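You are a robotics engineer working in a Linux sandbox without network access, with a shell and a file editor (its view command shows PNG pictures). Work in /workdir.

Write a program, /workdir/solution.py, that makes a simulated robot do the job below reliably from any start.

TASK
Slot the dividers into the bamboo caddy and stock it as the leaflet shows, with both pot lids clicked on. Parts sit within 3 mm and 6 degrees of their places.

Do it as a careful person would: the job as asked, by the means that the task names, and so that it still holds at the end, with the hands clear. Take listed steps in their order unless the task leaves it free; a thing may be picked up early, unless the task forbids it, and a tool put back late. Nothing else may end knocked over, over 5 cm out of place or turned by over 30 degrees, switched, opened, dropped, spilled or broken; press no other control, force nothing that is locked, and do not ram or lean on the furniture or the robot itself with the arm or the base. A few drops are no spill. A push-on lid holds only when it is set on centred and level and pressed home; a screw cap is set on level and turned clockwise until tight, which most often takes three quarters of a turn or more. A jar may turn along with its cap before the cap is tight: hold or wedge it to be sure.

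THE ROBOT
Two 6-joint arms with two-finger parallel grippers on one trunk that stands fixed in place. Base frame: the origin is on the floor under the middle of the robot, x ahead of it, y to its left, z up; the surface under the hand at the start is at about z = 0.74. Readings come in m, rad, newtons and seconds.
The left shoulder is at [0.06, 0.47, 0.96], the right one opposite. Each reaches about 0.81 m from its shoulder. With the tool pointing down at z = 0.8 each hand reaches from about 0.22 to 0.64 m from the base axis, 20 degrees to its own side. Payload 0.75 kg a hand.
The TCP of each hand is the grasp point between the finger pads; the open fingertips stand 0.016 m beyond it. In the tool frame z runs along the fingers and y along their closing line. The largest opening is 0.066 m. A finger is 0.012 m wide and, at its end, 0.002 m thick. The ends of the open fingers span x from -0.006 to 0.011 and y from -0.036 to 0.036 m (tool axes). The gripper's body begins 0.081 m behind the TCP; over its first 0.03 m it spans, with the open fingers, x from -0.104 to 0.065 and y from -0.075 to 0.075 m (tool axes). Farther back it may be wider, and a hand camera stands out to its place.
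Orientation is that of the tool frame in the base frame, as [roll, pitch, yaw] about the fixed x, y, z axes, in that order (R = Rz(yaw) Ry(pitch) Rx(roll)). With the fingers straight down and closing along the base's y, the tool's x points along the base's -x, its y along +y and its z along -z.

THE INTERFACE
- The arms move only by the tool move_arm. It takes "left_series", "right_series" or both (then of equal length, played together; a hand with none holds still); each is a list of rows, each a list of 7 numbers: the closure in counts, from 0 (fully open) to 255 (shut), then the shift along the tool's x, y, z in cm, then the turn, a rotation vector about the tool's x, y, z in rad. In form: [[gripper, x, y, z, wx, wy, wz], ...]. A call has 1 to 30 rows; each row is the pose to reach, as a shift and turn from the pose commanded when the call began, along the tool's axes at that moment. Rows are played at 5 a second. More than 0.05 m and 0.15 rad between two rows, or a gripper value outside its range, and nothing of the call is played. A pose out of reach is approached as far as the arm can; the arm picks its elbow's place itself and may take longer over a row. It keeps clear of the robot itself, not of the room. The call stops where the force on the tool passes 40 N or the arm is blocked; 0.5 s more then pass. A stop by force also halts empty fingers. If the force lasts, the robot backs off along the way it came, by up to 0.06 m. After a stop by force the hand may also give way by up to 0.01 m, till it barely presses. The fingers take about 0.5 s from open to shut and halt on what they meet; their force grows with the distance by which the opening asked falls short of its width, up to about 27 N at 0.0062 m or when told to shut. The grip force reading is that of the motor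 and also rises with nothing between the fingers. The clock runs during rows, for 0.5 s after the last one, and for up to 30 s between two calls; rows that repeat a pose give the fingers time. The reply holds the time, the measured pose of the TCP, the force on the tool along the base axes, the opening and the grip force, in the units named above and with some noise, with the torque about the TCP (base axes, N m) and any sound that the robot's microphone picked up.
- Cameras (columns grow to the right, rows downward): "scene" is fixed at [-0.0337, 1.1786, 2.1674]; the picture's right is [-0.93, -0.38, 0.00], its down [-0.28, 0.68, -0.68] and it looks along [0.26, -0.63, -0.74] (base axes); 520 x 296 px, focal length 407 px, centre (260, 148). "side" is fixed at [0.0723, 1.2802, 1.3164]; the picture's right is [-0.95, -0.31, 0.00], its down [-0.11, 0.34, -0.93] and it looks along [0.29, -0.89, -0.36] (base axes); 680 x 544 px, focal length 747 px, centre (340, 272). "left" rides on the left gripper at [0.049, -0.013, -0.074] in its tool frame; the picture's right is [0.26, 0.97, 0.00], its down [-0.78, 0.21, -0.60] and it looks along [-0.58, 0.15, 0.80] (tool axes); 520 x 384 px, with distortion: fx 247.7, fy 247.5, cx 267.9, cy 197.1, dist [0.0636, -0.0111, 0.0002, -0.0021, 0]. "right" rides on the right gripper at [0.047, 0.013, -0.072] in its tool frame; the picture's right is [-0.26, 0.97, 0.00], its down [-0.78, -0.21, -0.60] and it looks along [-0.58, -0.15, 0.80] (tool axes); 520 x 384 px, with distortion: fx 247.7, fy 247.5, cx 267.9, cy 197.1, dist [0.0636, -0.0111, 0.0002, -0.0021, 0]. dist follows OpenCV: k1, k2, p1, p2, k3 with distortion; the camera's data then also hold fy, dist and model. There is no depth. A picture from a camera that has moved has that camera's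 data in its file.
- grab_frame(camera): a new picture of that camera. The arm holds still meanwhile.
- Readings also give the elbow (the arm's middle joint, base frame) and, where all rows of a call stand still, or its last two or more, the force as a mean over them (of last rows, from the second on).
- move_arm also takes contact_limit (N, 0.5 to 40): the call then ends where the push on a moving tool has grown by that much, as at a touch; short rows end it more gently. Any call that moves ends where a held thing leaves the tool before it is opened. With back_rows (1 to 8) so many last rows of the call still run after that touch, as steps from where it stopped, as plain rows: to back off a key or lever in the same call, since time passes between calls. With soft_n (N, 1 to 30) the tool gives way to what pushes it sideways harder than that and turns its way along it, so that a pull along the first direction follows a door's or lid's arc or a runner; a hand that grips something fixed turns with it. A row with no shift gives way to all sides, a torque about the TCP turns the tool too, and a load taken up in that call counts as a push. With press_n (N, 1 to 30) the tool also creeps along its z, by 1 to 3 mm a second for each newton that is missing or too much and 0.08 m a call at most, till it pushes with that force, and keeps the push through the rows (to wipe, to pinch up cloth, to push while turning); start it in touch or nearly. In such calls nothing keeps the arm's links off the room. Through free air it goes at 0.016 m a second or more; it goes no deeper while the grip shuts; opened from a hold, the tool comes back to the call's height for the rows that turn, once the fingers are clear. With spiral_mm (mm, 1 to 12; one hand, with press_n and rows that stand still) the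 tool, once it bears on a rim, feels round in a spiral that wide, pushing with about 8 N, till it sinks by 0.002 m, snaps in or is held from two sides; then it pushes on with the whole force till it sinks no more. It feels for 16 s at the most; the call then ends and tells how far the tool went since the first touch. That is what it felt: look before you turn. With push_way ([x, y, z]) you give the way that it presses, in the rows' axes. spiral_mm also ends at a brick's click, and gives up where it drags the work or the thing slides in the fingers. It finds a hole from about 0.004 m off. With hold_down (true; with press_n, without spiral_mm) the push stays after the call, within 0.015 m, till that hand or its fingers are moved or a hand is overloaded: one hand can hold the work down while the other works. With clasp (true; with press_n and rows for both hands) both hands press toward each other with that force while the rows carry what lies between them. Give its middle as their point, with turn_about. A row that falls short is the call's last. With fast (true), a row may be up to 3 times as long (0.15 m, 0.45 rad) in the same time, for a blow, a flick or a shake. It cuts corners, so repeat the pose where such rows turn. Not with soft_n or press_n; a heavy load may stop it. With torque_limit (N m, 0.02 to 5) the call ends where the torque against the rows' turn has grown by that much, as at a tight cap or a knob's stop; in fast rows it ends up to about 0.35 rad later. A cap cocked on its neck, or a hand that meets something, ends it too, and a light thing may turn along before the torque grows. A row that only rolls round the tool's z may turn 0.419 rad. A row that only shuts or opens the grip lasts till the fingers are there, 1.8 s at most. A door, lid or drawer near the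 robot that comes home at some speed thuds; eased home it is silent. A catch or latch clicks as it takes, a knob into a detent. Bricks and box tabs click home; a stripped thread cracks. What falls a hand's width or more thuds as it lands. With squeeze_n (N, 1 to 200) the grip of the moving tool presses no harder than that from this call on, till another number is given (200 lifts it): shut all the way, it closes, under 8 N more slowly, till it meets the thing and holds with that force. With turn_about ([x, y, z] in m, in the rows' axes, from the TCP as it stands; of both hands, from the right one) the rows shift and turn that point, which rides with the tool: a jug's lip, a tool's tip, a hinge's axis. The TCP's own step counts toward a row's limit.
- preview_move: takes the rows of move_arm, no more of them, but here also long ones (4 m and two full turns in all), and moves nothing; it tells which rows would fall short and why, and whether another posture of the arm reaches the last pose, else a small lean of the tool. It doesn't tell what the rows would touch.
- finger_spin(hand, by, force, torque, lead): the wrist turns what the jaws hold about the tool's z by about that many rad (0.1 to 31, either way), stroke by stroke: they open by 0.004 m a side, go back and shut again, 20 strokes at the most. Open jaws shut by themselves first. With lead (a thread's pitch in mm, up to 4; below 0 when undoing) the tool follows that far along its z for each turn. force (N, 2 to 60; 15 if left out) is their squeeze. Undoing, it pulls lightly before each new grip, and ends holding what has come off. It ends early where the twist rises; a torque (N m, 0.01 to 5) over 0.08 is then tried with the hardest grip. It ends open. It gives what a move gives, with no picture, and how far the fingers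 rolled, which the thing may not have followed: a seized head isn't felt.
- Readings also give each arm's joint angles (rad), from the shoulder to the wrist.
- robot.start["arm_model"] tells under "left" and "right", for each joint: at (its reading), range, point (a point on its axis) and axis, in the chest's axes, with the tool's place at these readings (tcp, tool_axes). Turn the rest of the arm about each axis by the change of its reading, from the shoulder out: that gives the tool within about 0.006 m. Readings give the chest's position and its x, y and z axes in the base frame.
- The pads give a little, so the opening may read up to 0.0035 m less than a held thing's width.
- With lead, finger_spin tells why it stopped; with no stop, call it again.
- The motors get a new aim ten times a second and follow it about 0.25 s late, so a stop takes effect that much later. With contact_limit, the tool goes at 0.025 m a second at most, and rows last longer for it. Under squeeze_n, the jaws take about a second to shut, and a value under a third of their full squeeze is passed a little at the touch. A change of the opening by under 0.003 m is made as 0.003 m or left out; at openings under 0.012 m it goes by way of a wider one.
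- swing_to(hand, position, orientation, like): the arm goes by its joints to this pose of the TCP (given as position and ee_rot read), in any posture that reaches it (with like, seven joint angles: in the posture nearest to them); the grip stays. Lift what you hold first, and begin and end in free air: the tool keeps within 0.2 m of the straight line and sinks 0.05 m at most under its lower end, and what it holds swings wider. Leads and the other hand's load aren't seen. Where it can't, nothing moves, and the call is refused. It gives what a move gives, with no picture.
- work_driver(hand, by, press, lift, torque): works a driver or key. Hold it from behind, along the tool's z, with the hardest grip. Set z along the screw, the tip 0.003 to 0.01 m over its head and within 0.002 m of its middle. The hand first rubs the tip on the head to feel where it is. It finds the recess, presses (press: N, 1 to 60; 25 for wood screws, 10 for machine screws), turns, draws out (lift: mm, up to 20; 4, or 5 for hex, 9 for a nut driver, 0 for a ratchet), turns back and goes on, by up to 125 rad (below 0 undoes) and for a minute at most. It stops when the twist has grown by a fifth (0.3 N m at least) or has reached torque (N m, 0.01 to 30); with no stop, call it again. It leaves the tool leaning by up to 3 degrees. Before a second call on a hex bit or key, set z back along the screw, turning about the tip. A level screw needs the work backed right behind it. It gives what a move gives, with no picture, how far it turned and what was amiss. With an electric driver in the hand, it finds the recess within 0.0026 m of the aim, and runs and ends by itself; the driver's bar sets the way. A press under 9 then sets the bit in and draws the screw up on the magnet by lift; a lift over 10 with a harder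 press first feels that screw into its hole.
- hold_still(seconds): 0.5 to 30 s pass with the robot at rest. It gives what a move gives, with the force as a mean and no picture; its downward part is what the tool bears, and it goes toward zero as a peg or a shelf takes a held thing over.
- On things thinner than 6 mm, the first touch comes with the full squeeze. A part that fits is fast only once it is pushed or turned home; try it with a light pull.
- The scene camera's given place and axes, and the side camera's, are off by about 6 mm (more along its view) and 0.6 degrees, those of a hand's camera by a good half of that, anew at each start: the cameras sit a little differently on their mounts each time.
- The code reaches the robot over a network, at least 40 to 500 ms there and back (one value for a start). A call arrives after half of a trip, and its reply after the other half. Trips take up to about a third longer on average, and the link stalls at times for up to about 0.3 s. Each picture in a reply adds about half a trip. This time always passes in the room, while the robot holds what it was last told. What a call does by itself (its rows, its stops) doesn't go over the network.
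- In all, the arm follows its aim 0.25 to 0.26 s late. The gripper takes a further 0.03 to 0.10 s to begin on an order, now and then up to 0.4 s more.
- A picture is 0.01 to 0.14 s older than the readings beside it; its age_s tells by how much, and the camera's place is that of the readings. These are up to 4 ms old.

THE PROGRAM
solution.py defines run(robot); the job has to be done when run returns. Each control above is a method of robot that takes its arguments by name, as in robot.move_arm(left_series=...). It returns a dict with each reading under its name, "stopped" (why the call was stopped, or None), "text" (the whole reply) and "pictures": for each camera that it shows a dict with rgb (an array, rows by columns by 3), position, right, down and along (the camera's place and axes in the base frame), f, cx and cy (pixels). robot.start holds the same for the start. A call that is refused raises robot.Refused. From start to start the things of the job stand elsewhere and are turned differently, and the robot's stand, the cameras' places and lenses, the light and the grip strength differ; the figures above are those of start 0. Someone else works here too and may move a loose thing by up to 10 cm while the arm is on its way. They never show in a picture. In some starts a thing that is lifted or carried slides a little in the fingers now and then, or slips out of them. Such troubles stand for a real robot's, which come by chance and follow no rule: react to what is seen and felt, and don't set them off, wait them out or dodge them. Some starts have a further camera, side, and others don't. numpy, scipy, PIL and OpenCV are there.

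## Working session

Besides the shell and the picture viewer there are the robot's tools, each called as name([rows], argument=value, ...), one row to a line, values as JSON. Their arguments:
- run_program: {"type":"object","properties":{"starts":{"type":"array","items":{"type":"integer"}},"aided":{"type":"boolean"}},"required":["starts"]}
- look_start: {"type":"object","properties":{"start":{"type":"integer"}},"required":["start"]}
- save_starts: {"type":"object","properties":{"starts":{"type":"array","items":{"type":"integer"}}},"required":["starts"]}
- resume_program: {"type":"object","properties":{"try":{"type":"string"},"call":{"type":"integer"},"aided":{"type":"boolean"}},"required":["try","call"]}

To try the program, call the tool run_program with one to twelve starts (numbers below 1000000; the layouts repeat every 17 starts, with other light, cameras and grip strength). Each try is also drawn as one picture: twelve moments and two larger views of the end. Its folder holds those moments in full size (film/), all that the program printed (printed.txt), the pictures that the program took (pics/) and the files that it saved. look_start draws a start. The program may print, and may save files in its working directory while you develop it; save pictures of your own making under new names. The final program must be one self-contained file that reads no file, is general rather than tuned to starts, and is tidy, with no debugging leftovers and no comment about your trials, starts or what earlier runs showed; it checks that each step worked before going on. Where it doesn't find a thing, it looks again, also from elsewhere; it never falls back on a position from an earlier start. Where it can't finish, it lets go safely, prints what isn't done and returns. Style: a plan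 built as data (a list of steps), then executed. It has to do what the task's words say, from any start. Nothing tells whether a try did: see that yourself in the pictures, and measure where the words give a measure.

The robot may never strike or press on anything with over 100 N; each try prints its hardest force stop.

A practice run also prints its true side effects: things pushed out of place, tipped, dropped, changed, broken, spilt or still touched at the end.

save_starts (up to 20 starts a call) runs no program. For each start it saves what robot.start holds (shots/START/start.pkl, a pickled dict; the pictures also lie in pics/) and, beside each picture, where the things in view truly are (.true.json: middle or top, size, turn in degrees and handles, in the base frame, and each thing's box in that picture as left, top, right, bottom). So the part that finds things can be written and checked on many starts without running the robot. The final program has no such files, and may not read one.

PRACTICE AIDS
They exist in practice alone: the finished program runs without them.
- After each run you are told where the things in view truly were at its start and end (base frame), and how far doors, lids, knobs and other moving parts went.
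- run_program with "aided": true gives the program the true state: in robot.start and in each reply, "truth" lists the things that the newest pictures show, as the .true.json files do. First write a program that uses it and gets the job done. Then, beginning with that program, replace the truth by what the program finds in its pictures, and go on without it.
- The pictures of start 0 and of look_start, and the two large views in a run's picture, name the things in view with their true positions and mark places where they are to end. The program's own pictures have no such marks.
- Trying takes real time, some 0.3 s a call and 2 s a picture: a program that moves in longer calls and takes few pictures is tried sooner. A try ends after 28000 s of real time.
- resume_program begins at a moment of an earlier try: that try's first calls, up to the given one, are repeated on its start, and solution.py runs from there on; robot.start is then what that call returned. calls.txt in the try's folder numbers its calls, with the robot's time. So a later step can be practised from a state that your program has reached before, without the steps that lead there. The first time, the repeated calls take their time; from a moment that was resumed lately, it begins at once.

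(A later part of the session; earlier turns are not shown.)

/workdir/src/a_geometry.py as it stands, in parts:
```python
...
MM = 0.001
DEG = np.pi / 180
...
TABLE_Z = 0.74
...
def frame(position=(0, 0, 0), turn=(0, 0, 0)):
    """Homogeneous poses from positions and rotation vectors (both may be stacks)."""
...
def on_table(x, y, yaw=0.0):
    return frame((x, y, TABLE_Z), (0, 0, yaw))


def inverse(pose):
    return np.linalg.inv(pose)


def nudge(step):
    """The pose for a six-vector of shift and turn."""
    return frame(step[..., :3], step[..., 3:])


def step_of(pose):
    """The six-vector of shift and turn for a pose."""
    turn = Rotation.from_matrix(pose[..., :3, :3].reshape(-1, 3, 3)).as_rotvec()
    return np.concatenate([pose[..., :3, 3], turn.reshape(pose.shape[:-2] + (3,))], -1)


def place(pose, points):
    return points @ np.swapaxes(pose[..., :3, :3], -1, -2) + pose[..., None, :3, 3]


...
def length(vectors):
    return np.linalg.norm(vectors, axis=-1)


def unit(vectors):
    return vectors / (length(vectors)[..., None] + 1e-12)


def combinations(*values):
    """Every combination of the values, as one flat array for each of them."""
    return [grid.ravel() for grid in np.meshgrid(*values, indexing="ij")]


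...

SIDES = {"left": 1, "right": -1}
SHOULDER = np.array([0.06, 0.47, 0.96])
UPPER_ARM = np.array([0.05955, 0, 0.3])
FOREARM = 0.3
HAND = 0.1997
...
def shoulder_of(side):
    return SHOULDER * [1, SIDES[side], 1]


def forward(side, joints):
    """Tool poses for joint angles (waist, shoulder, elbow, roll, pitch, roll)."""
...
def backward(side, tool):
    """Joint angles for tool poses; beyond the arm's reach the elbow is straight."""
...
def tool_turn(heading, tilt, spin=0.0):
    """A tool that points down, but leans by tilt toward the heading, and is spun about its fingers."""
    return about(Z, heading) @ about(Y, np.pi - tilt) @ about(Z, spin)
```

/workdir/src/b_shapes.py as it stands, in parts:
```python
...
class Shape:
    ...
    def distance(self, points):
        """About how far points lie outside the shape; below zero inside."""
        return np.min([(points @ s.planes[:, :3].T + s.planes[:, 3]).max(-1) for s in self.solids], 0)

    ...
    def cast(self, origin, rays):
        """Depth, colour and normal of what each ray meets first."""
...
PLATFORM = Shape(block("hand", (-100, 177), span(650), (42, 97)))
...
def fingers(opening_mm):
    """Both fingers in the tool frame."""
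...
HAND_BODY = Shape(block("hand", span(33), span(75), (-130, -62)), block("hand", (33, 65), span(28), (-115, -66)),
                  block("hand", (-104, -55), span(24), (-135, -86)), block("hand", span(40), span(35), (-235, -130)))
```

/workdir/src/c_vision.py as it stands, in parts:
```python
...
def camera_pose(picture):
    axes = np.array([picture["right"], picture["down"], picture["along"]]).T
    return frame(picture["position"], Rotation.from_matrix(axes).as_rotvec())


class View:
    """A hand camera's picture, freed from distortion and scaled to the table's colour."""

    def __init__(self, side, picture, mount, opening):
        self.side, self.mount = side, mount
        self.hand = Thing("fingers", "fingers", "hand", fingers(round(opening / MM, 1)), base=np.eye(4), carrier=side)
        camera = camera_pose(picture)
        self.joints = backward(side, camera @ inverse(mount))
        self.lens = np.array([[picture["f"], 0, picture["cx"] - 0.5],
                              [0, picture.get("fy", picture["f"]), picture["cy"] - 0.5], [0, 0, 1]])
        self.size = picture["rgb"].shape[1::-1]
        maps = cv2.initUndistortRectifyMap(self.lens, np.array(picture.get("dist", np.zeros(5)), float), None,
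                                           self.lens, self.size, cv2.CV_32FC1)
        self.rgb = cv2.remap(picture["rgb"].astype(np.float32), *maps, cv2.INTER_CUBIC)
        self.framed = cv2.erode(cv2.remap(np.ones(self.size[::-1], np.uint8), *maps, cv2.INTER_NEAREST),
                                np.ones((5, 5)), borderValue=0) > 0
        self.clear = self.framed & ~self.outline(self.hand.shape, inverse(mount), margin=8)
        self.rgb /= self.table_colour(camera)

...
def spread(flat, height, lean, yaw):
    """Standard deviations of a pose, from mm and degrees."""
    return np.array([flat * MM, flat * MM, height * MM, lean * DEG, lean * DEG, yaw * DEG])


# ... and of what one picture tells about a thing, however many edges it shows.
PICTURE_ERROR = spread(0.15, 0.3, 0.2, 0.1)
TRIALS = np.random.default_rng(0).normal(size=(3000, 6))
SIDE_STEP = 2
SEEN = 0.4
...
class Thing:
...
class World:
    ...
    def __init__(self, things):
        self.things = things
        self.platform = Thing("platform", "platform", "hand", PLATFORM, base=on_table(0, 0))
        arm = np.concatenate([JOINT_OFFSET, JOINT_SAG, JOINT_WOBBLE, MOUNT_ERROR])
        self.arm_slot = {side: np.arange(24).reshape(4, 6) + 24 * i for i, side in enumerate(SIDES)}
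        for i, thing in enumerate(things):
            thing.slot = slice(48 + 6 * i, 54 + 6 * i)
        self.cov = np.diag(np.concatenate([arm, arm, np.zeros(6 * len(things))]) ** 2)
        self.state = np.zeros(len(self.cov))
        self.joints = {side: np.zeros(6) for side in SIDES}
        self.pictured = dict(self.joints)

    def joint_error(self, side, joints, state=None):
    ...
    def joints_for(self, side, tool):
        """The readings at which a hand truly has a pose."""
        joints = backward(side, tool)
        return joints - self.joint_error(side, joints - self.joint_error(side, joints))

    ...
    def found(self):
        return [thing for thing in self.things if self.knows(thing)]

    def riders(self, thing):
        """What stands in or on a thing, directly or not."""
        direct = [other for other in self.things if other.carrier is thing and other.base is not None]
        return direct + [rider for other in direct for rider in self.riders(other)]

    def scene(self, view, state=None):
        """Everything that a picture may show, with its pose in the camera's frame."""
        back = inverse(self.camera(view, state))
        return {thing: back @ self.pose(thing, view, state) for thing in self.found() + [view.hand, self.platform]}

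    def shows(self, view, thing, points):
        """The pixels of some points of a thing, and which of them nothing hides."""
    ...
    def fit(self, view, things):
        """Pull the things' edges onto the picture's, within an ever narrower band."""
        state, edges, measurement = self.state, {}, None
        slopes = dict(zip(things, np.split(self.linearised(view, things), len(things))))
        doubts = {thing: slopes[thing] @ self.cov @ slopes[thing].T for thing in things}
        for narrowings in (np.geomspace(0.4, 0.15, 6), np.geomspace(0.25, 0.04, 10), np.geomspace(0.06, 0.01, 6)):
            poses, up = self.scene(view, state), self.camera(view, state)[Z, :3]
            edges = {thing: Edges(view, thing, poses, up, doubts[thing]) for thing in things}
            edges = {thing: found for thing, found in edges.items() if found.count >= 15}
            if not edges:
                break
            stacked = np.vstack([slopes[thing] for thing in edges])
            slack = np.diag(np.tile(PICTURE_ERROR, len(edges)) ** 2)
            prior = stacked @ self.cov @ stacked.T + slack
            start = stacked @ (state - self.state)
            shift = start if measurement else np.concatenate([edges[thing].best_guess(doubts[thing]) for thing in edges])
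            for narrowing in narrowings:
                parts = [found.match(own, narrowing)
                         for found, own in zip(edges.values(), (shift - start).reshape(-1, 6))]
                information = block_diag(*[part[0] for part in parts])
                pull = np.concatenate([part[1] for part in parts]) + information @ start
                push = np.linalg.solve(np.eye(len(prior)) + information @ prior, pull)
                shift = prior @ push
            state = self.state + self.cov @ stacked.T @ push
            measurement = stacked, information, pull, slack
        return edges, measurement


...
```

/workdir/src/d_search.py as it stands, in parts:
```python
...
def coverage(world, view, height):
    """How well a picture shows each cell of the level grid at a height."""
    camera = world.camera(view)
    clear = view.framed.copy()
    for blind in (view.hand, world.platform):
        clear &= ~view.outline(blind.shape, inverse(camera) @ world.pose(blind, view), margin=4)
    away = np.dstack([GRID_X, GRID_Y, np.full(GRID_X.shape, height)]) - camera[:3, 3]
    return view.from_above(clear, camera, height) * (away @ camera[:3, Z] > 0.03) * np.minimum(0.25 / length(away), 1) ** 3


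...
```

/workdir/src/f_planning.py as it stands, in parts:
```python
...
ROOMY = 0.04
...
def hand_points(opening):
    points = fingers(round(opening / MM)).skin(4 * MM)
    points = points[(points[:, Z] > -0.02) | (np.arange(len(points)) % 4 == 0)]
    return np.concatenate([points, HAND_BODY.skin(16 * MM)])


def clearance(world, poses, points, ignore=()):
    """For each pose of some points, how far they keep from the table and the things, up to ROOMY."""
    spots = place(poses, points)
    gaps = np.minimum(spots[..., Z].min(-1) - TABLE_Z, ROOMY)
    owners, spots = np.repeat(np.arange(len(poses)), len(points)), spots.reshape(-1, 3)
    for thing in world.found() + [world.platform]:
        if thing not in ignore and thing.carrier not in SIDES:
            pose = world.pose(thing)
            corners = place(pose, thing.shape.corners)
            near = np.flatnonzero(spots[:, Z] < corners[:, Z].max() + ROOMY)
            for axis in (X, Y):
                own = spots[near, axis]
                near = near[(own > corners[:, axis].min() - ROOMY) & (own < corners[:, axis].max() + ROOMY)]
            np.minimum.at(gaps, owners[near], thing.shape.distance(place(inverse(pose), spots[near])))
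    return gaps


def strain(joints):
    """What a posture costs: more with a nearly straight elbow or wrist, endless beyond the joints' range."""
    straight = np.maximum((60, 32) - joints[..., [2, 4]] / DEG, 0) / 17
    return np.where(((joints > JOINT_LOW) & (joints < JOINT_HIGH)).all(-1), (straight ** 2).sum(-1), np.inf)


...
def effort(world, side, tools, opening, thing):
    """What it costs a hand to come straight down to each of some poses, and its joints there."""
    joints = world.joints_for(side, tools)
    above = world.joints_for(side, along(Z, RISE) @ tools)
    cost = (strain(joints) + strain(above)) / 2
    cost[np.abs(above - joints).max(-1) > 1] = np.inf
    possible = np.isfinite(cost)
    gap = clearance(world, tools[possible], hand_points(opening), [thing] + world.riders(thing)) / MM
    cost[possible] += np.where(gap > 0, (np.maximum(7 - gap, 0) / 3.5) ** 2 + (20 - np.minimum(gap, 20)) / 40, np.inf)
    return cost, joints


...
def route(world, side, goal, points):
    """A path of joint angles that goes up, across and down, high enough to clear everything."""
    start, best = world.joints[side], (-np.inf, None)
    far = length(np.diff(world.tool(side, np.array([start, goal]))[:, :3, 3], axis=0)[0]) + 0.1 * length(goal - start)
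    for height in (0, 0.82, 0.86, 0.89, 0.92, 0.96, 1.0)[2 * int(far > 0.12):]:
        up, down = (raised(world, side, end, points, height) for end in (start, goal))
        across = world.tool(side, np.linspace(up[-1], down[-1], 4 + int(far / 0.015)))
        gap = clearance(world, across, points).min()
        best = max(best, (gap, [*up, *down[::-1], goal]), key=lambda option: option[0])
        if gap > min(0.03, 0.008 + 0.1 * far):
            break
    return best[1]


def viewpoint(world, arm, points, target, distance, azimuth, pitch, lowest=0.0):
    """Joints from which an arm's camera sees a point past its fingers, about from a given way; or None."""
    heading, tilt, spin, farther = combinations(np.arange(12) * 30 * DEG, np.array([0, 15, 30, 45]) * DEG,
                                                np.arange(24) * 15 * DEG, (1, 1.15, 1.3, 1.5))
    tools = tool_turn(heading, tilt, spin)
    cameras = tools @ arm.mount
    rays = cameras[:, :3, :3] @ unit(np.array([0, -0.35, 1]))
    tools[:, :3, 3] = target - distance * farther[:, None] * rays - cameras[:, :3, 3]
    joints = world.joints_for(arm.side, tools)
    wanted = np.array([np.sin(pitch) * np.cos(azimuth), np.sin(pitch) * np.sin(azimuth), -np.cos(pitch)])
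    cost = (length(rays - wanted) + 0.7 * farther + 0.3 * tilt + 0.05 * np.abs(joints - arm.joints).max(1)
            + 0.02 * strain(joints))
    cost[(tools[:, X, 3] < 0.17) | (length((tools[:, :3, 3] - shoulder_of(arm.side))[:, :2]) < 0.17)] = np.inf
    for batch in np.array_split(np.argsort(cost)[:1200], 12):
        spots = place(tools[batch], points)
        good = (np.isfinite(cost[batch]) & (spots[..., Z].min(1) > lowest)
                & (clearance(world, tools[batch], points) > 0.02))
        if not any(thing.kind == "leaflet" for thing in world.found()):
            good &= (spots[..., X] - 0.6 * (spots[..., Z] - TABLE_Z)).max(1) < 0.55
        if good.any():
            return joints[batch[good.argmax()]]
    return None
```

View /workdir/start0/pics/000_side.png

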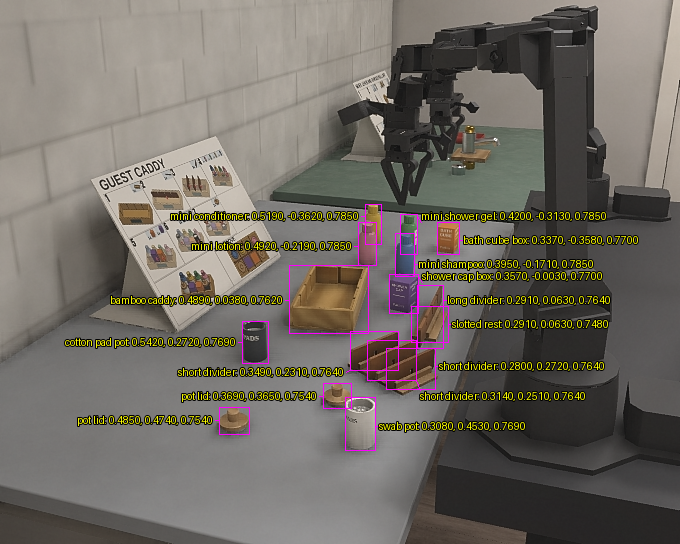

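```bash
cd /workdir && ls runs && ls runs/010* && cat runs/010*/log.txt | cut -c1-220
```

```text
002_start0
003_start0
004_start2
005_start0
006_start0
006_start1
007_start0
008_start0
008_start10
008_start15
008_start3
008_start4
008_start5
008_start7
009_start9
010_start9
011_start9
012_start9
013_start9
calls.txt
film
film.png
log.txt
ov
pics
printed.txt
solution.py
PICK long divider left tilt 0 v [24. -0. 39.] call 63 t 136.0
    fingers 21.0 -> 21.6 0.0
  look 1 call 66 caddy=93 longd=60 | d [ 0.   0.4  0.   0.6 -0.   0. ] | in long rest [ 0.3  0.3  6.   0.1 -0.   0. ]
    reach z=71.0 miss [ 0.8 -0.5  0.2] rot [-0.2 -0.4  0. ] w 21.6 F [1.5, -3.4, 6.4]
  look 2 call 68 longd=66 | d [-0.   0.2 -0.   0.1 -0.   0. ] | in long rest [ 0.2  0.4  6.   0.2 -0.   0.1]
    fingers 15.0 -> 15.6 0.0
    reach z=63.0 miss [-1.9  1.8 -2. ] rot [ 0.5  0.1 -0.3] w 15.6 F [-3.8, 8.9, 2.8]
    reach z=50.0 miss [0.9 0.6 0. ] rot [ 0.1  0.  -0.3] w 15.6 F [-0.6, -0.7, 5.9]
    reach z=45.0 miss [ 0.9 -0.1  0.1] rot [ 0.1  0.  -0.5] w 15.6 F [2.0, -0.8, 5.5]
    fingers 0.0 -> 3.9 32.7
    reach z=69.9 miss [-0.4 -0.5 -1.5] rot [-0.2  0.2 -0.1] w 3.9 F [-0.1, 1.7, -10.8]
  look 3 call 75 caddy=100 longd=57 shortd1=40 | d [ 0.  -1.3 -1.3 -1.  -0.5  0.3]
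PLACE long divider caddy [0. 0. 4.] held [23.6  0.5 39.8] call 75
  look 4 call 78 caddy=95 longd=73 | d [ 0.1  1.7 -0.6  0.9  0.2 -0.4]
    reach z=98.4 miss [-0.4 -1.1 -0. ] rot [-0.1  0.2 -0.2] w 3.9 F [2.4, -1.5, 4.7]
  look 5 call 80 caddy=95 longd=86 | d [ 0.8  0.2 -0.8 -0.  -0.8 -0.1]
    reach z=92.9 miss [ 1.2  1.9 -0.1] rot [ 0.4 -0.3  0. ] w 3.9 F [0.9, -1.5, 6.0]
    reach z=88.9 miss [ 2.4 -2.   2. ] rot [-0.2 -0.3  0.5] w 3.9 F [-9.1, 5.8, 3.4]
  look 6 call 83 caddy=95 longd=87 | d [ 0.3  0.1 -0.6 -0.1 -0.3 -0. ]
    reach z=87.3 miss [-2.   1.4 -1.2] rot [ 0.5  0.2 -0.4] w 3.9 F [2.7, -1.5, 5.7]
    reach z=80.3 miss [ 0.2 -0.3  0.8] rot [ 0.1 -0.3 -0.4] w 3.9 F [2.2, -2.5, 6.3]
    reach z=65.3 miss [0.3 0.3 0.6] rot [ 0.1 -0.2 -0.2] w 3.9 F [1.2, -0.9, 7.8]
    reach z=53.3 miss [1.  0.6 6.4] rot [ 0.1 -0.3 -0.2] w 3.9 F [1.8, 1.9, 17.7]
  look 7 call 88 caddy=95 longd=58 | d [ 0.1  0.7  0.1  0.1  0.1 -0.1]
    reach z=48.0 miss [ 0.5  0.7 11.4] rot [ 0.1 -0.2 -0.3] w 3.9 F [-6.4, 7.1, 24.3]
  look 8 call 90 caddy=94 longd=68 | d [-0.1  0.2  0.3 -0.   0.4 -0.1]
    reach z=42.9 miss [ 1.4 -1.3 14.9] rot [-0.5 -0.3 -0.5] w 3.9 F [-19.3, 17.8, 27.6]
  look 9 call 92 caddy=60 longd=70 | d [-0.4  0.4  0.6 -0.   0.4 -0.1]
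    fingers 9.0 -> 9.6 0.0
    reach z=69.0 miss [ 0.1 -0.5 -1.9] rot [0.1 0.1 0.1] w 9.6 F [-1.3, 0.6, -8.8]
    fingers 66.0 -> 66.0 0.1
  look 10 call 96 caddy=91 longd=84 shortrest=41 | d [-0.1  0.4  1.5 -0.3  1.9 -1. ] | in caddy [ 0.9 -0.2 19.2  0.7 -2.8 -1.3]
PICK short divider 1 left tilt 0 v [-24.   0.  39.] call 96 t 208.0
    fingers 21.0 -> 20.7 0.1
  look 11 call 99 shortrest=32 shortd1=92 | d [ 0.3 -0.3 -0.   0.2  0.  -0.1] | in short rest [ -0.1 -40.    6.1  -0.2   0.   -0.1]
    reach z=71.2 miss [-1.2  0.8 -1.3] rot [ 0.3  0.5 -0.1] w 20.7 F [-1.9, 1.2, 7.0]
  look 12 call 101 shortrest=30 shortd1=89 | d [-0.1 -0.3 -0.  -0.1  0.  -0.1] | in short rest [ -0.2 -40.2   6.1  -0.3   0.   -0.2]
    fingers 15.0 -> 14.7 0.0
    reach z=63.2 miss [ 1.5 -0.7  0.5] rot [-0.  -0.4 -0.3] w 14.7 F [2.8, -1.0, 6.2]
    reach z=50.2 miss [ 0.5 -0.7  0.9] rot [ 0.  -0.4 -0.3] w 14.7 F [2.0, -0.7, 6.3]
    reach z=45.2 miss [-0.2  0.1  0. ] rot [ 0.  -0.3  0. ] w 14.7 F [2.5, -2.1, 7.4]
    fingers 0.0 -> 3.9 33.6
    reach z=70.0 miss [ 0.8 -0.5 -1.2] rot [0.1 0.3 0. ] w 3.9 F [-0.6, 0.7, -10.8]
  look 13 call 108 shortrest=31 shortd1=67 | d [-0.5 -0.8 -0.1 -1.2 -0.1 -0.2]
PLACE short divider 1 caddy [-51.   0.   4.] held [-23.2   0.1  38.6] call 108
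  look 14 call 111 caddy=65 longd=18 shortd1=35 | d [ 0.3 -0.   0.1 -0.  -0.   0.1]
    reach z=96.7 miss [ 0.5  0.2 -0. ] rot [0.1 0.  0.3] w 3.9 F [2.9, -2.1, 5.4]
  look 15 call 113 caddy=62 longd=19 shortd1=32 | d [-0.1 -0.1  0.1  0.   0.  -0. ]
    reach z=90.7 miss [ 0.   0.3 -0.1] rot [ 0.  -0.1  0.4] w 3.9 F [2.0, 0.2, 4.9]
    reach z=86.7 miss [ 0.8 -1.2  1. ] rot [0.1 0.2 0.3] w 3.9 F [-12.0, 10.9, 2.5]
  look 16 call 116 caddy=65 longd=15 shortd1=33 | d [-0.1 -0.1 -0.   0.   0.  -0. ]
    reach z=84.7 miss [ 0.1 -0.5 -0.1] rot [-0.1 -0.   0.3] w 3.9 F [1.4, -2.0, 5.6]
    reach z=77.7 miss [ 0.7 -0.9  1. ] rot [-0.2 -0.1  0.1] w 3.9 F [1.3, -1.3, 5.4]
    reach z=62.7 miss [ 0.1 -1.3  8.5] rot [-0.7 -0.5  0.2] w 3.9 F [-2.9, 0.0, 20.3]
  look 17 call 120 caddy=78 longd=2 shortd1=44 | d [-0.7  0.3 -0.1  0.2 -0.1  0.1]
   text: stops so far: 1, the hardest at 40 N stopped in row 8 (left hand): the force on the tool passed its limit at 40 N (the readings are from after the stop); the commanded pose is now the measured one
Traceback (most recent call last):
  File "solution.py", line 1463, in run
    try: _run(_R(robot))
         ~~~~^^^^^^^^^^^
  File "solution.py", line 1405, in run
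    job.carry_out(step)
    ~~~~~~~~~~~~~^^^^^^
  File "solution.py", line 1396, in carry_out
    self.place(arm, thing, carrier, seat @ about(Z, way.turn))
    ~~~~~~~~~~^^^^^^^^^^^^^^^^^^^^^^^^^^^^^^^^^^^^^^^^^^^^^^^^
  File "solution.py", line 1438, in f
    r=o(s,*a,**k)
  File "solution.py", line 1370, in place
    miss = lower(height, learn=False)
  File "solution.py", line 1357, in lower
    return arm.reach(over(height), world.local(thing)[:3, 3], 4 * MM, **options)
           ~~~~~~~~~^^^^^^^^^^^^^^^^^^^^^^^^^^^^^^^^^^^^^^^^^^^^^^^^^^^^^^^^^^^^
  File "solution.py", line 1438, in f
    r=o(s,*a,**k)
  File "solution.py", line 968, in reach
    self.follow(path + [self.steer(tool, point)], pace, learn)
    ~~~~~~~~~~~^^^^^^^^^^^^^^^^^^^^^^^^^^^^^^^^^^^^^^^^^^^^^^^
  File "solution.py", line 949, in follow
    self.play(aims)
    ~~~~~~~~~^^^^^^
  File "solution.py", line 936, in play
    raise Trouble(f"the {self.side} arm was stopped: {reply['stopped']}")
<run_path>.Trouble: the left arm was stopped: stopped in row 8 (left hand): the force on the tool passed its limit at 40 N (the readings are from after the stop); the commanded pose is now the measured one
```

```bash
cd /workdir
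python - <<'E'
import re
p='src/c_vision.py';s=open(p).read()
s=s.replace('''    def __init__(self, side, picture, mount, opening):
        self.side, self.mount = side, mount
''','''    def __init__(self, side, picture, mount, opening, blinds):
        self.side, self.mount, self.blinds = side, mount, blinds
''')
s=s.replace('''        self.pictured = dict(self.joints)
''','''        self.pictured, self.openings = dict(self.joints), dict.fromkeys(SIDES, 0.0)
''')
s=s.replace('''    def scene(self, view, state=None):''','''    def blinds(self, side):
        """The parts of the robot that may be in a hand's way or view: its platform and the other hand."""
        other = OTHER[side]
        return [Thing("robot", "robot", "hand", shape, base=pose) for shape, pose in (
            (PLATFORM, on_table(0, 0)), (HAND_BODY, self.tool(other)),
            (fingers(round(self.openings[other] / MM)), self.tool(other)))]

    def scene(self, view, state=None):''')
s=s.replace("self.found() + [view.hand, self.platform]}","self.found() + [view.hand] + view.blinds}")
s=s.replace('''        self.platform = Thing("platform", "platform", "hand", PLATFORM, base=on_table(0, 0))
''','')
s=s.replace('''            slack = np.diag(np.tile(PICTURE_ERROR, len(edges)) ** 2)
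''','''            slack = np.diag(np.concatenate([PICTURE_ERROR * max(1, length(poses[thing][:3, 3]) / NEAR) for thing in edges]) ** 2)
''')
s=s.replace('''PICTURE_ERROR = spread(0.15, 0.3, 0.2, 0.1)
''','''PICTURE_ERROR = spread(0.15, 0.3, 0.2, 0.1)
NEAR = 0.2
''')
s=s.replace("# ... and of what one picture tells about a thing, however many edges it shows.","# ... and of what one picture tells about a thing that is NEAR, however many edges it shows.")
open(p,'w').write(s)
p='src/a_geometry.py';s=open(p).read()
s=s.replace('''SIDES = {"left": 1, "right": -1}
''','''SIDES = {"left": 1, "right": -1}
OTHER = {"left": "right", "right": "left"}
''')
open(p,'w').write(s)
p='src/d_search.py';s=open(p).read()
s=s.replace("for blind in (view.hand, world.platform):","for blind in [view.hand] + view.blinds:")
open(p,'w').write(s)
E
cat > src/e_arm.py <<'E'

# -------------------------------------------------------------------- arms

STIFFNESS = np.array([43, 265, 227, 10.4, 37.5, 10.4])  # N m for each rad
DROOP = np.array([0, 0.35, 0.36, 0, 0, 0]) * DEG
FRICTION = np.array([0.15, 0.2, 0.44, 0.2, 0.25, 0.2]) * DEG
LOAD_FRICTION = np.array([0, 2.15, 0, 0, 0, 0]) * DEG   # for each metre of reach
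LANDING = np.array([0.07, 0.07, 0.15, 0.17, 0.17, 0.17]) * DEG  # the scatter of where a joint comes to rest
RUN_UP = np.array([0.35, 0.4, 0.5, 0.7, 0.7, 0.7]) * DEG
LEARNING = np.array([0.35, 0.6, 0.35, 0.3, 0.3, 0.3])
SMALLEST_MOVE = 0.015 * DEG
JOINT_CHOICES = np.array(list(itertools.product((0, 1), repeat=6)))[1:]
LIFTING_JOINT = 1
ROUGHLY = spread(1, 1.5, 1, 1)
FULL_OPENING = 66 * MM


class Trouble(Exception):
    """Something went wrong that calls for another look and another try."""


def jacobian(side, joints, held):
    """How a frame that rides with the tool shifts and turns with each joint, in its own axes."""
    poses = forward(side, joints + 1e-4 * np.eye(7, 6)) @ held
    return step_of(inverse(poses[6]) @ poses[:6]).T / 1e-4


def sparing_move(slopes, offset):
    """A move that makes up for an offset of the joints. A joint at rest stays put, so few joints land best."""
    moves = -np.linalg.pinv(slopes * JOINT_CHOICES[:, None]) @ slopes @ offset * JOINT_CHOICES
    left_over = length((offset + moves) @ slopes.T)
    return moves[(6 * left_over ** 2 + JOINT_CHOICES @ length(slopes.T * LANDING[:, None]) ** 2).argmin()]


def densified(side, path, shift, turn):
    """A path of joint angles after its first point, in steps that move the tool so far at most."""
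    rows = []
    for start, end in zip(path, path[1:]):
        tools = forward(side, np.linspace(start, end, 9))
        steps = step_of(inverse(tools[:-1]) @ tools[1:])
        count = 8 * max(length(steps[:, :3]).max() / shift, length(steps[:, 3:]).max() / turn)
        rows += list(np.linspace(start, end, int(count) + 2)[1:])
    return np.array(rows)


class Arm:
    """One arm. It aims past its joints' droop and friction, and learns both as it moves."""

    def __init__(self, robot, side, world):
        self.robot, self.side, self.world = robot, side, world
        self.counts, self.way, self.learnt, self.mount = 0, np.zeros(6), np.zeros((2, 6)), None
        self.biases = [np.zeros(6)]
        self.read(robot.start)
        self.aim, self.anchored = self.joints - self.lag(self.joints, self.way), False

    def reading(self, reply):
        return frame(reply[f"{self.side}_position"], Rotation.from_euler("xyz", reply[f"{self.side}_ee_rot"]).as_rotvec())

    def read(self, reply):
        self.joints = self.world.joints[self.side] = backward(self.side, self.reading(reply) @ nudge(np.mean(self.biases, 0)))
        self.opening = self.world.openings[self.side] = reply[f"{self.side}_gripper_width"]

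    def picture(self):
        """A new view. The camera's place in it is the finest reading of the hand, so the others are matched to it."""
        reply = self.robot.grab_frame(camera=self.side)
        picture = reply["pictures"][self.side]
        if self.mount is None:
            self.mount = inverse(self.reading(reply)) @ camera_pose(picture)
        view = View(self.side, picture, self.mount, self.opening, self.world.blinds(self.side))
        self.biases.append(step_of(inverse(self.reading(reply)) @ forward(self.side, view.joints)))
        self.joints = self.world.joints[self.side] = view.joints
        return view

    def anchor(self):
        """Rows count from the last aim; in free air this makes sure of what that aim is."""
        tool = forward(self.side, self.aim)
        self.read(self.robot.swing_to(hand=self.side, position=tool[:3, 3].tolist(),
                                      orientation=Rotation.from_matrix(tool[:3, :3]).as_euler("xyz").tolist(),
                                      like=np.insert(self.aim, 2, 0).tolist()))
        self.anchored = True

    def lag(self, joints, way):
        """How far the joints rest from their aim, having last turned one way or the other."""
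        loaded = LOAD_FRICTION * length((forward(self.side, joints)[:3, 3] - shoulder_of(self.side))[:2])
        return DROOP + loaded - way * (FRICTION + loaded) + np.where(way > 0, *self.learnt)

    def play(self, aims, **options):
        """Send aims for the joints as rows, and wait for the arm to rest. Gives the text of the replies."""
        aims = [*densified(self.side, [self.aim, *aims], 0.046, 0.14), aims[-1], aims[-1]]
        text = ""
        while aims:
            part, aims = aims[:20], aims[20:]
            rows = step_of(inverse(forward(self.side, self.aim)) @ forward(self.side, np.array(part))) * np.repeat([100, 1], 3)
            reply = self.robot.move_arm(**{f"{self.side}_series": [[self.counts, *row] for row in rows.tolist()]}, **options)
            self.read(reply)
            self.aim, text = part[-1], text + reply["text"]
            if reply["stopped"]:
                self.aim, self.way, self.anchored = self.joints, np.zeros(6), False
                raise Trouble(f"the {self.side} arm was stopped: {reply['stopped']}")
        return text

    def follow(self, path, pace, learn=True):
        """Move the joints through a path, by about pace metres a row; a joint with no way to go is left alone."""
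        aims, reached, aim, moved = [], self.joints, self.aim, np.zeros(6, bool)
        for joints in densified(self.side, [self.joints, *path], pace, 3 * pace):
            moving = np.abs(joints - reached) > SMALLEST_MOVE
            self.way = np.where(moving, np.sign(joints - reached), self.way)
            aim = np.where(moving, joints - self.lag(joints, self.way), aim)
            reached, moved = np.where(moving, joints, reached), moved | moving
            aims.append(aim)
        self.play(aims)
        miss = np.clip(self.joints - reached, -DEG, DEG)
        self.learnt += learn * LEARNING * moved * miss * [self.way > 0, self.way < 0]

    def reach(self, pose, held, limits=ROUGHLY, pace=5 * MM, learn=True):
        """Take a frame that rides with the tool straight to a pose; limits tell what matters. Gives its miss."""
        here = self.world.tool(self.side) @ held
        step = step_of(inverse(here) @ pose)
        shares = np.linspace(0, 1, int(length(step[:3]) / 0.02) + 2)[1:, None]
        path = self.world.joints_for(self.side, here @ nudge(shares * step) @ inverse(held))
        move = sparing_move(jacobian(self.side, path[-1], held) / limits[:, None], self.joints - path[-1])
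        self.follow(np.where(move != 0, path + shares * (self.joints + move - path[-1]), self.joints), pace, learn)
        return step_of(inverse(pose) @ self.world.tool(self.side) @ held)

    def trim(self, pose, held, limits, hover):
        """Hover so that a dip takes an upright frame through a pose. Tells whether it did so already."""
        exact = self.world.joints_for(self.side, pose @ inverse(held))
        slopes = jacobian(self.side, exact, held)
        exact[LIFTING_JOINT] += hover / slopes[Z, LIFTING_JOINT]
        swerve = slopes[:, LIFTING_JOINT] / slopes[Z, LIFTING_JOINT] * (np.arange(6) != Z)
        slopes = (slopes - np.outer(swerve, slopes[Z])) / limits[:, None]
        for tries in range(14):
            if length(slopes @ (self.joints - exact)) < (1 + 0.04 * tries if tries else 1.4):
                return tries == 0
            move = sparing_move(slopes, self.joints - exact)
            run_up = self.joints + move + RUN_UP * np.sign(slopes[Z] + 1e-9) * (move != 0)
            self.follow([run_up, run_up, self.joints + move], 1.5 * MM)
        return False

    def dip(self, depth, held):
        """Lower an upright frame that rides with the tool, by the shoulder alone."""
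        turn = -depth / jacobian(self.side, self.joints, held)[Z, LIFTING_JOINT]
        self.follow([self.joints + turn * np.eye(6)[LIFTING_JOINT]], 2 * MM, learn=False)

    def press(self, force, held):
        """Push an upright frame down on what it rests on, and ease off again. Gives what was heard."""
        start = self.aim
        pushing = start - force * jacobian(self.side, self.joints, held)[Z] / STIFFNESS
        return self.play([*np.linspace(start, pushing, 9)[1:], pushing, pushing])

    def set_fingers(self, opening, squeeze=200):
        self.counts = int(round(255 * np.clip(1 - opening / FULL_OPENING, 0, 1)))
        self.play([self.aim] * 3, squeeze_n=squeeze)
E
python - <<'E'
p='/workdir/src/f_planning.py';s=open(p).read()
s=s.replace('''def clearance(world, poses, points, ignore=()):
    """For each pose of some points, how far they keep from the table and the things, up to ROOMY."""''','''def obstacles(world, side):
    """What a hand has to keep clear of."""
    return [thing for thing in world.found() if thing.carrier != side] + world.blinds(side)


def clearance(world, poses, points, things):
    """For each pose of some points, how far they keep from the table and some things, up to ROOMY."""''')
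old=s[s.index("    for thing in world.found() + [world.platform]:"):s.index("    return gaps")]
s=s.replace(old,'''    for thing in things:
        pose = world.pose(thing)
        corners = place(pose, thing.shape.corners)
        near = np.flatnonzero(spots[:, Z] < corners[:, Z].max() + ROOMY)
        for axis in (X, Y):
            own = spots[near, axis]
            near = near[(own > corners[:, axis].min() - ROOMY) & (own < corners[:, axis].max() + ROOMY)]
        np.minimum.at(gaps, owners[near], thing.shape.distance(place(inverse(pose), spots[near])))
''')
s=s.replace('''    gap = clearance(world, tools[possible], hand_points(opening), [thing] + world.riders(thing)) / MM
''','''    others = [other for other in world.found() + world.blinds(side)[:1] if other not in [thing] + world.riders(thing)]
    gap = clearance(world, tools[possible], hand_points(opening), others) / MM
''')
s=s.replace("gap = clearance(world, across, points).min()","gap = clearance(world, across, points, obstacles(world, side)).min()")
old=s[s.index("def viewpoint("):]
s=s.replace(old,'''def sight(world, spots, eyes, things):
    """For each of some eyes, the share of some spots that none of the things hides."""
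    seen = np.ones((len(spots), len(eyes)), bool)
    for thing in things:
        back = inverse(world.pose(thing))
        for own, spot in zip(seen, place(back, spots)):
            own &= thing.shape.cast(spot, place(back, eyes) - spot)[0] > 1
    return seen.mean(0)


def viewpoint(world, arm, spots, distance, azimuth, pitch, lowest=0.0):
    """Joints from which an arm's camera sees some spots past its fingers, about from a given way; or None."""
    heading, tilt, spin, farther = combinations(np.arange(12) * 30 * DEG, np.array([0, 15, 30, 45]) * DEG,
                                                np.arange(24) * 15 * DEG, (1, 1.15, 1.3, 1.5))
    tools = tool_turn(heading, tilt, spin)
    cameras = tools @ arm.mount
    rays = cameras[:, :3, :3] @ unit(np.array([0, -0.35, 1]))
    eyes = spots.mean(0) - distance * farther[:, None] * rays
    tools[:, :3, 3] = eyes - cameras[:, :3, 3]
    joints = world.joints_for(arm.side, tools)
    wanted = np.array([np.sin(pitch) * np.cos(azimuth), np.sin(pitch) * np.sin(azimuth), -np.cos(pitch)])
    cost = (length(rays - wanted) + 0.7 * farther + 0.3 * tilt + 0.05 * np.abs(joints - arm.joints).max(1)
            + 0.02 * strain(joints))
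    wrists_apart = SIDES[arm.side] * (tools - world.tool(OTHER[arm.side]))[:, Y] @ (0, 0, -HAND, 1)
    cost[(tools[:, X, 3] < 0.17) | (length((tools[:, :3, 3] - shoulder_of(arm.side))[:, :2]) < 0.17)
         | (wrists_apart < 0.2)] = np.inf
    things, points = obstacles(world, arm.side), hand_points(FULL_OPENING)
    possible = np.flatnonzero(np.isfinite(cost))
    cost[possible] -= 2 * sight(world, spots, eyes[possible], things)
    for batch in np.array_split(np.argsort(cost)[:1200], 12):
        hand = place(tools[batch], points)
        good = (np.isfinite(cost[batch]) & (hand[..., Z].min(1) > lowest)
                & (clearance(world, tools[batch], points, things) > 0.025))
        if not any(thing.kind == "leaflet" for thing in world.found()):
            good &= (hand[..., X] - 0.6 * (hand[..., Z] - TABLE_Z)).max(1) < 0.55
        if good.any():
            return joints[batch[good.argmax()]]
    return None
''')
open(p,'w').write(s)
E
cat runs/010*/calls.txt | sed -n '1,8p' | cut -c1-250; ls runs/010*/pics | head -5; cat shots/9/pics/*scene*.true.json | head -c 900
```

```text
1 1.1 s swing_to
2 4.2 s move_arm
3 6.0 s hold_still
4 6.4 s grab_frame
5 7.6 s swing_to
6 12.6 s move_arm
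7 13.8 s move_arm
8 15.7 s hold_still
000_left.json
000_left.png
000_right.json
000_right.png
000_scene.json
{"time_s": 0.0, "things": [{"name": "bamboo caddy", "centre": [0.415, 0.154, 0.762], "size": [0.217, 0.116, 0.044], "yaw": -95.0, "tilt": 0, "foot_top_z": [0.74, 0.784], "box": [224, 114, 269, 160]}, {"name": "long divider", "centre": [0.229, 0.132, 0.764], "size": [0.205, 0.005, 0.036], "yaw": -87.0, "tilt": 0, "foot_top_z": [0.746, 0.782], "box": [257, 148, 298, 192]}, {"name": "short divider", "centre": [0.268, 0.362, 0.764], "size": [0.103, 0.005, 0.036], "yaw": -92.0, "tilt": 0, "foot_top_z": [0.746, 0.782], "box": [206, 205, 217, 218]}, {"name": "short divider", "centre": [0.308, 0.361, 0.764], "size": [0.103, 0.005, 0.036], "yaw": -92.0, "tilt": 0, "foot_top_z": [0.746, 0.782], "box": [198, 193, 214, 210]}, {"name": "short divider", "centre": [0.348, 0.359, 0.764], "size": [0.103, 0.005, 0.036], "yaw": -92.0, "tilt": 0, "foot_top_z": [0.746, 0.782], "box": [190, 185, 211, 202]}, {
```

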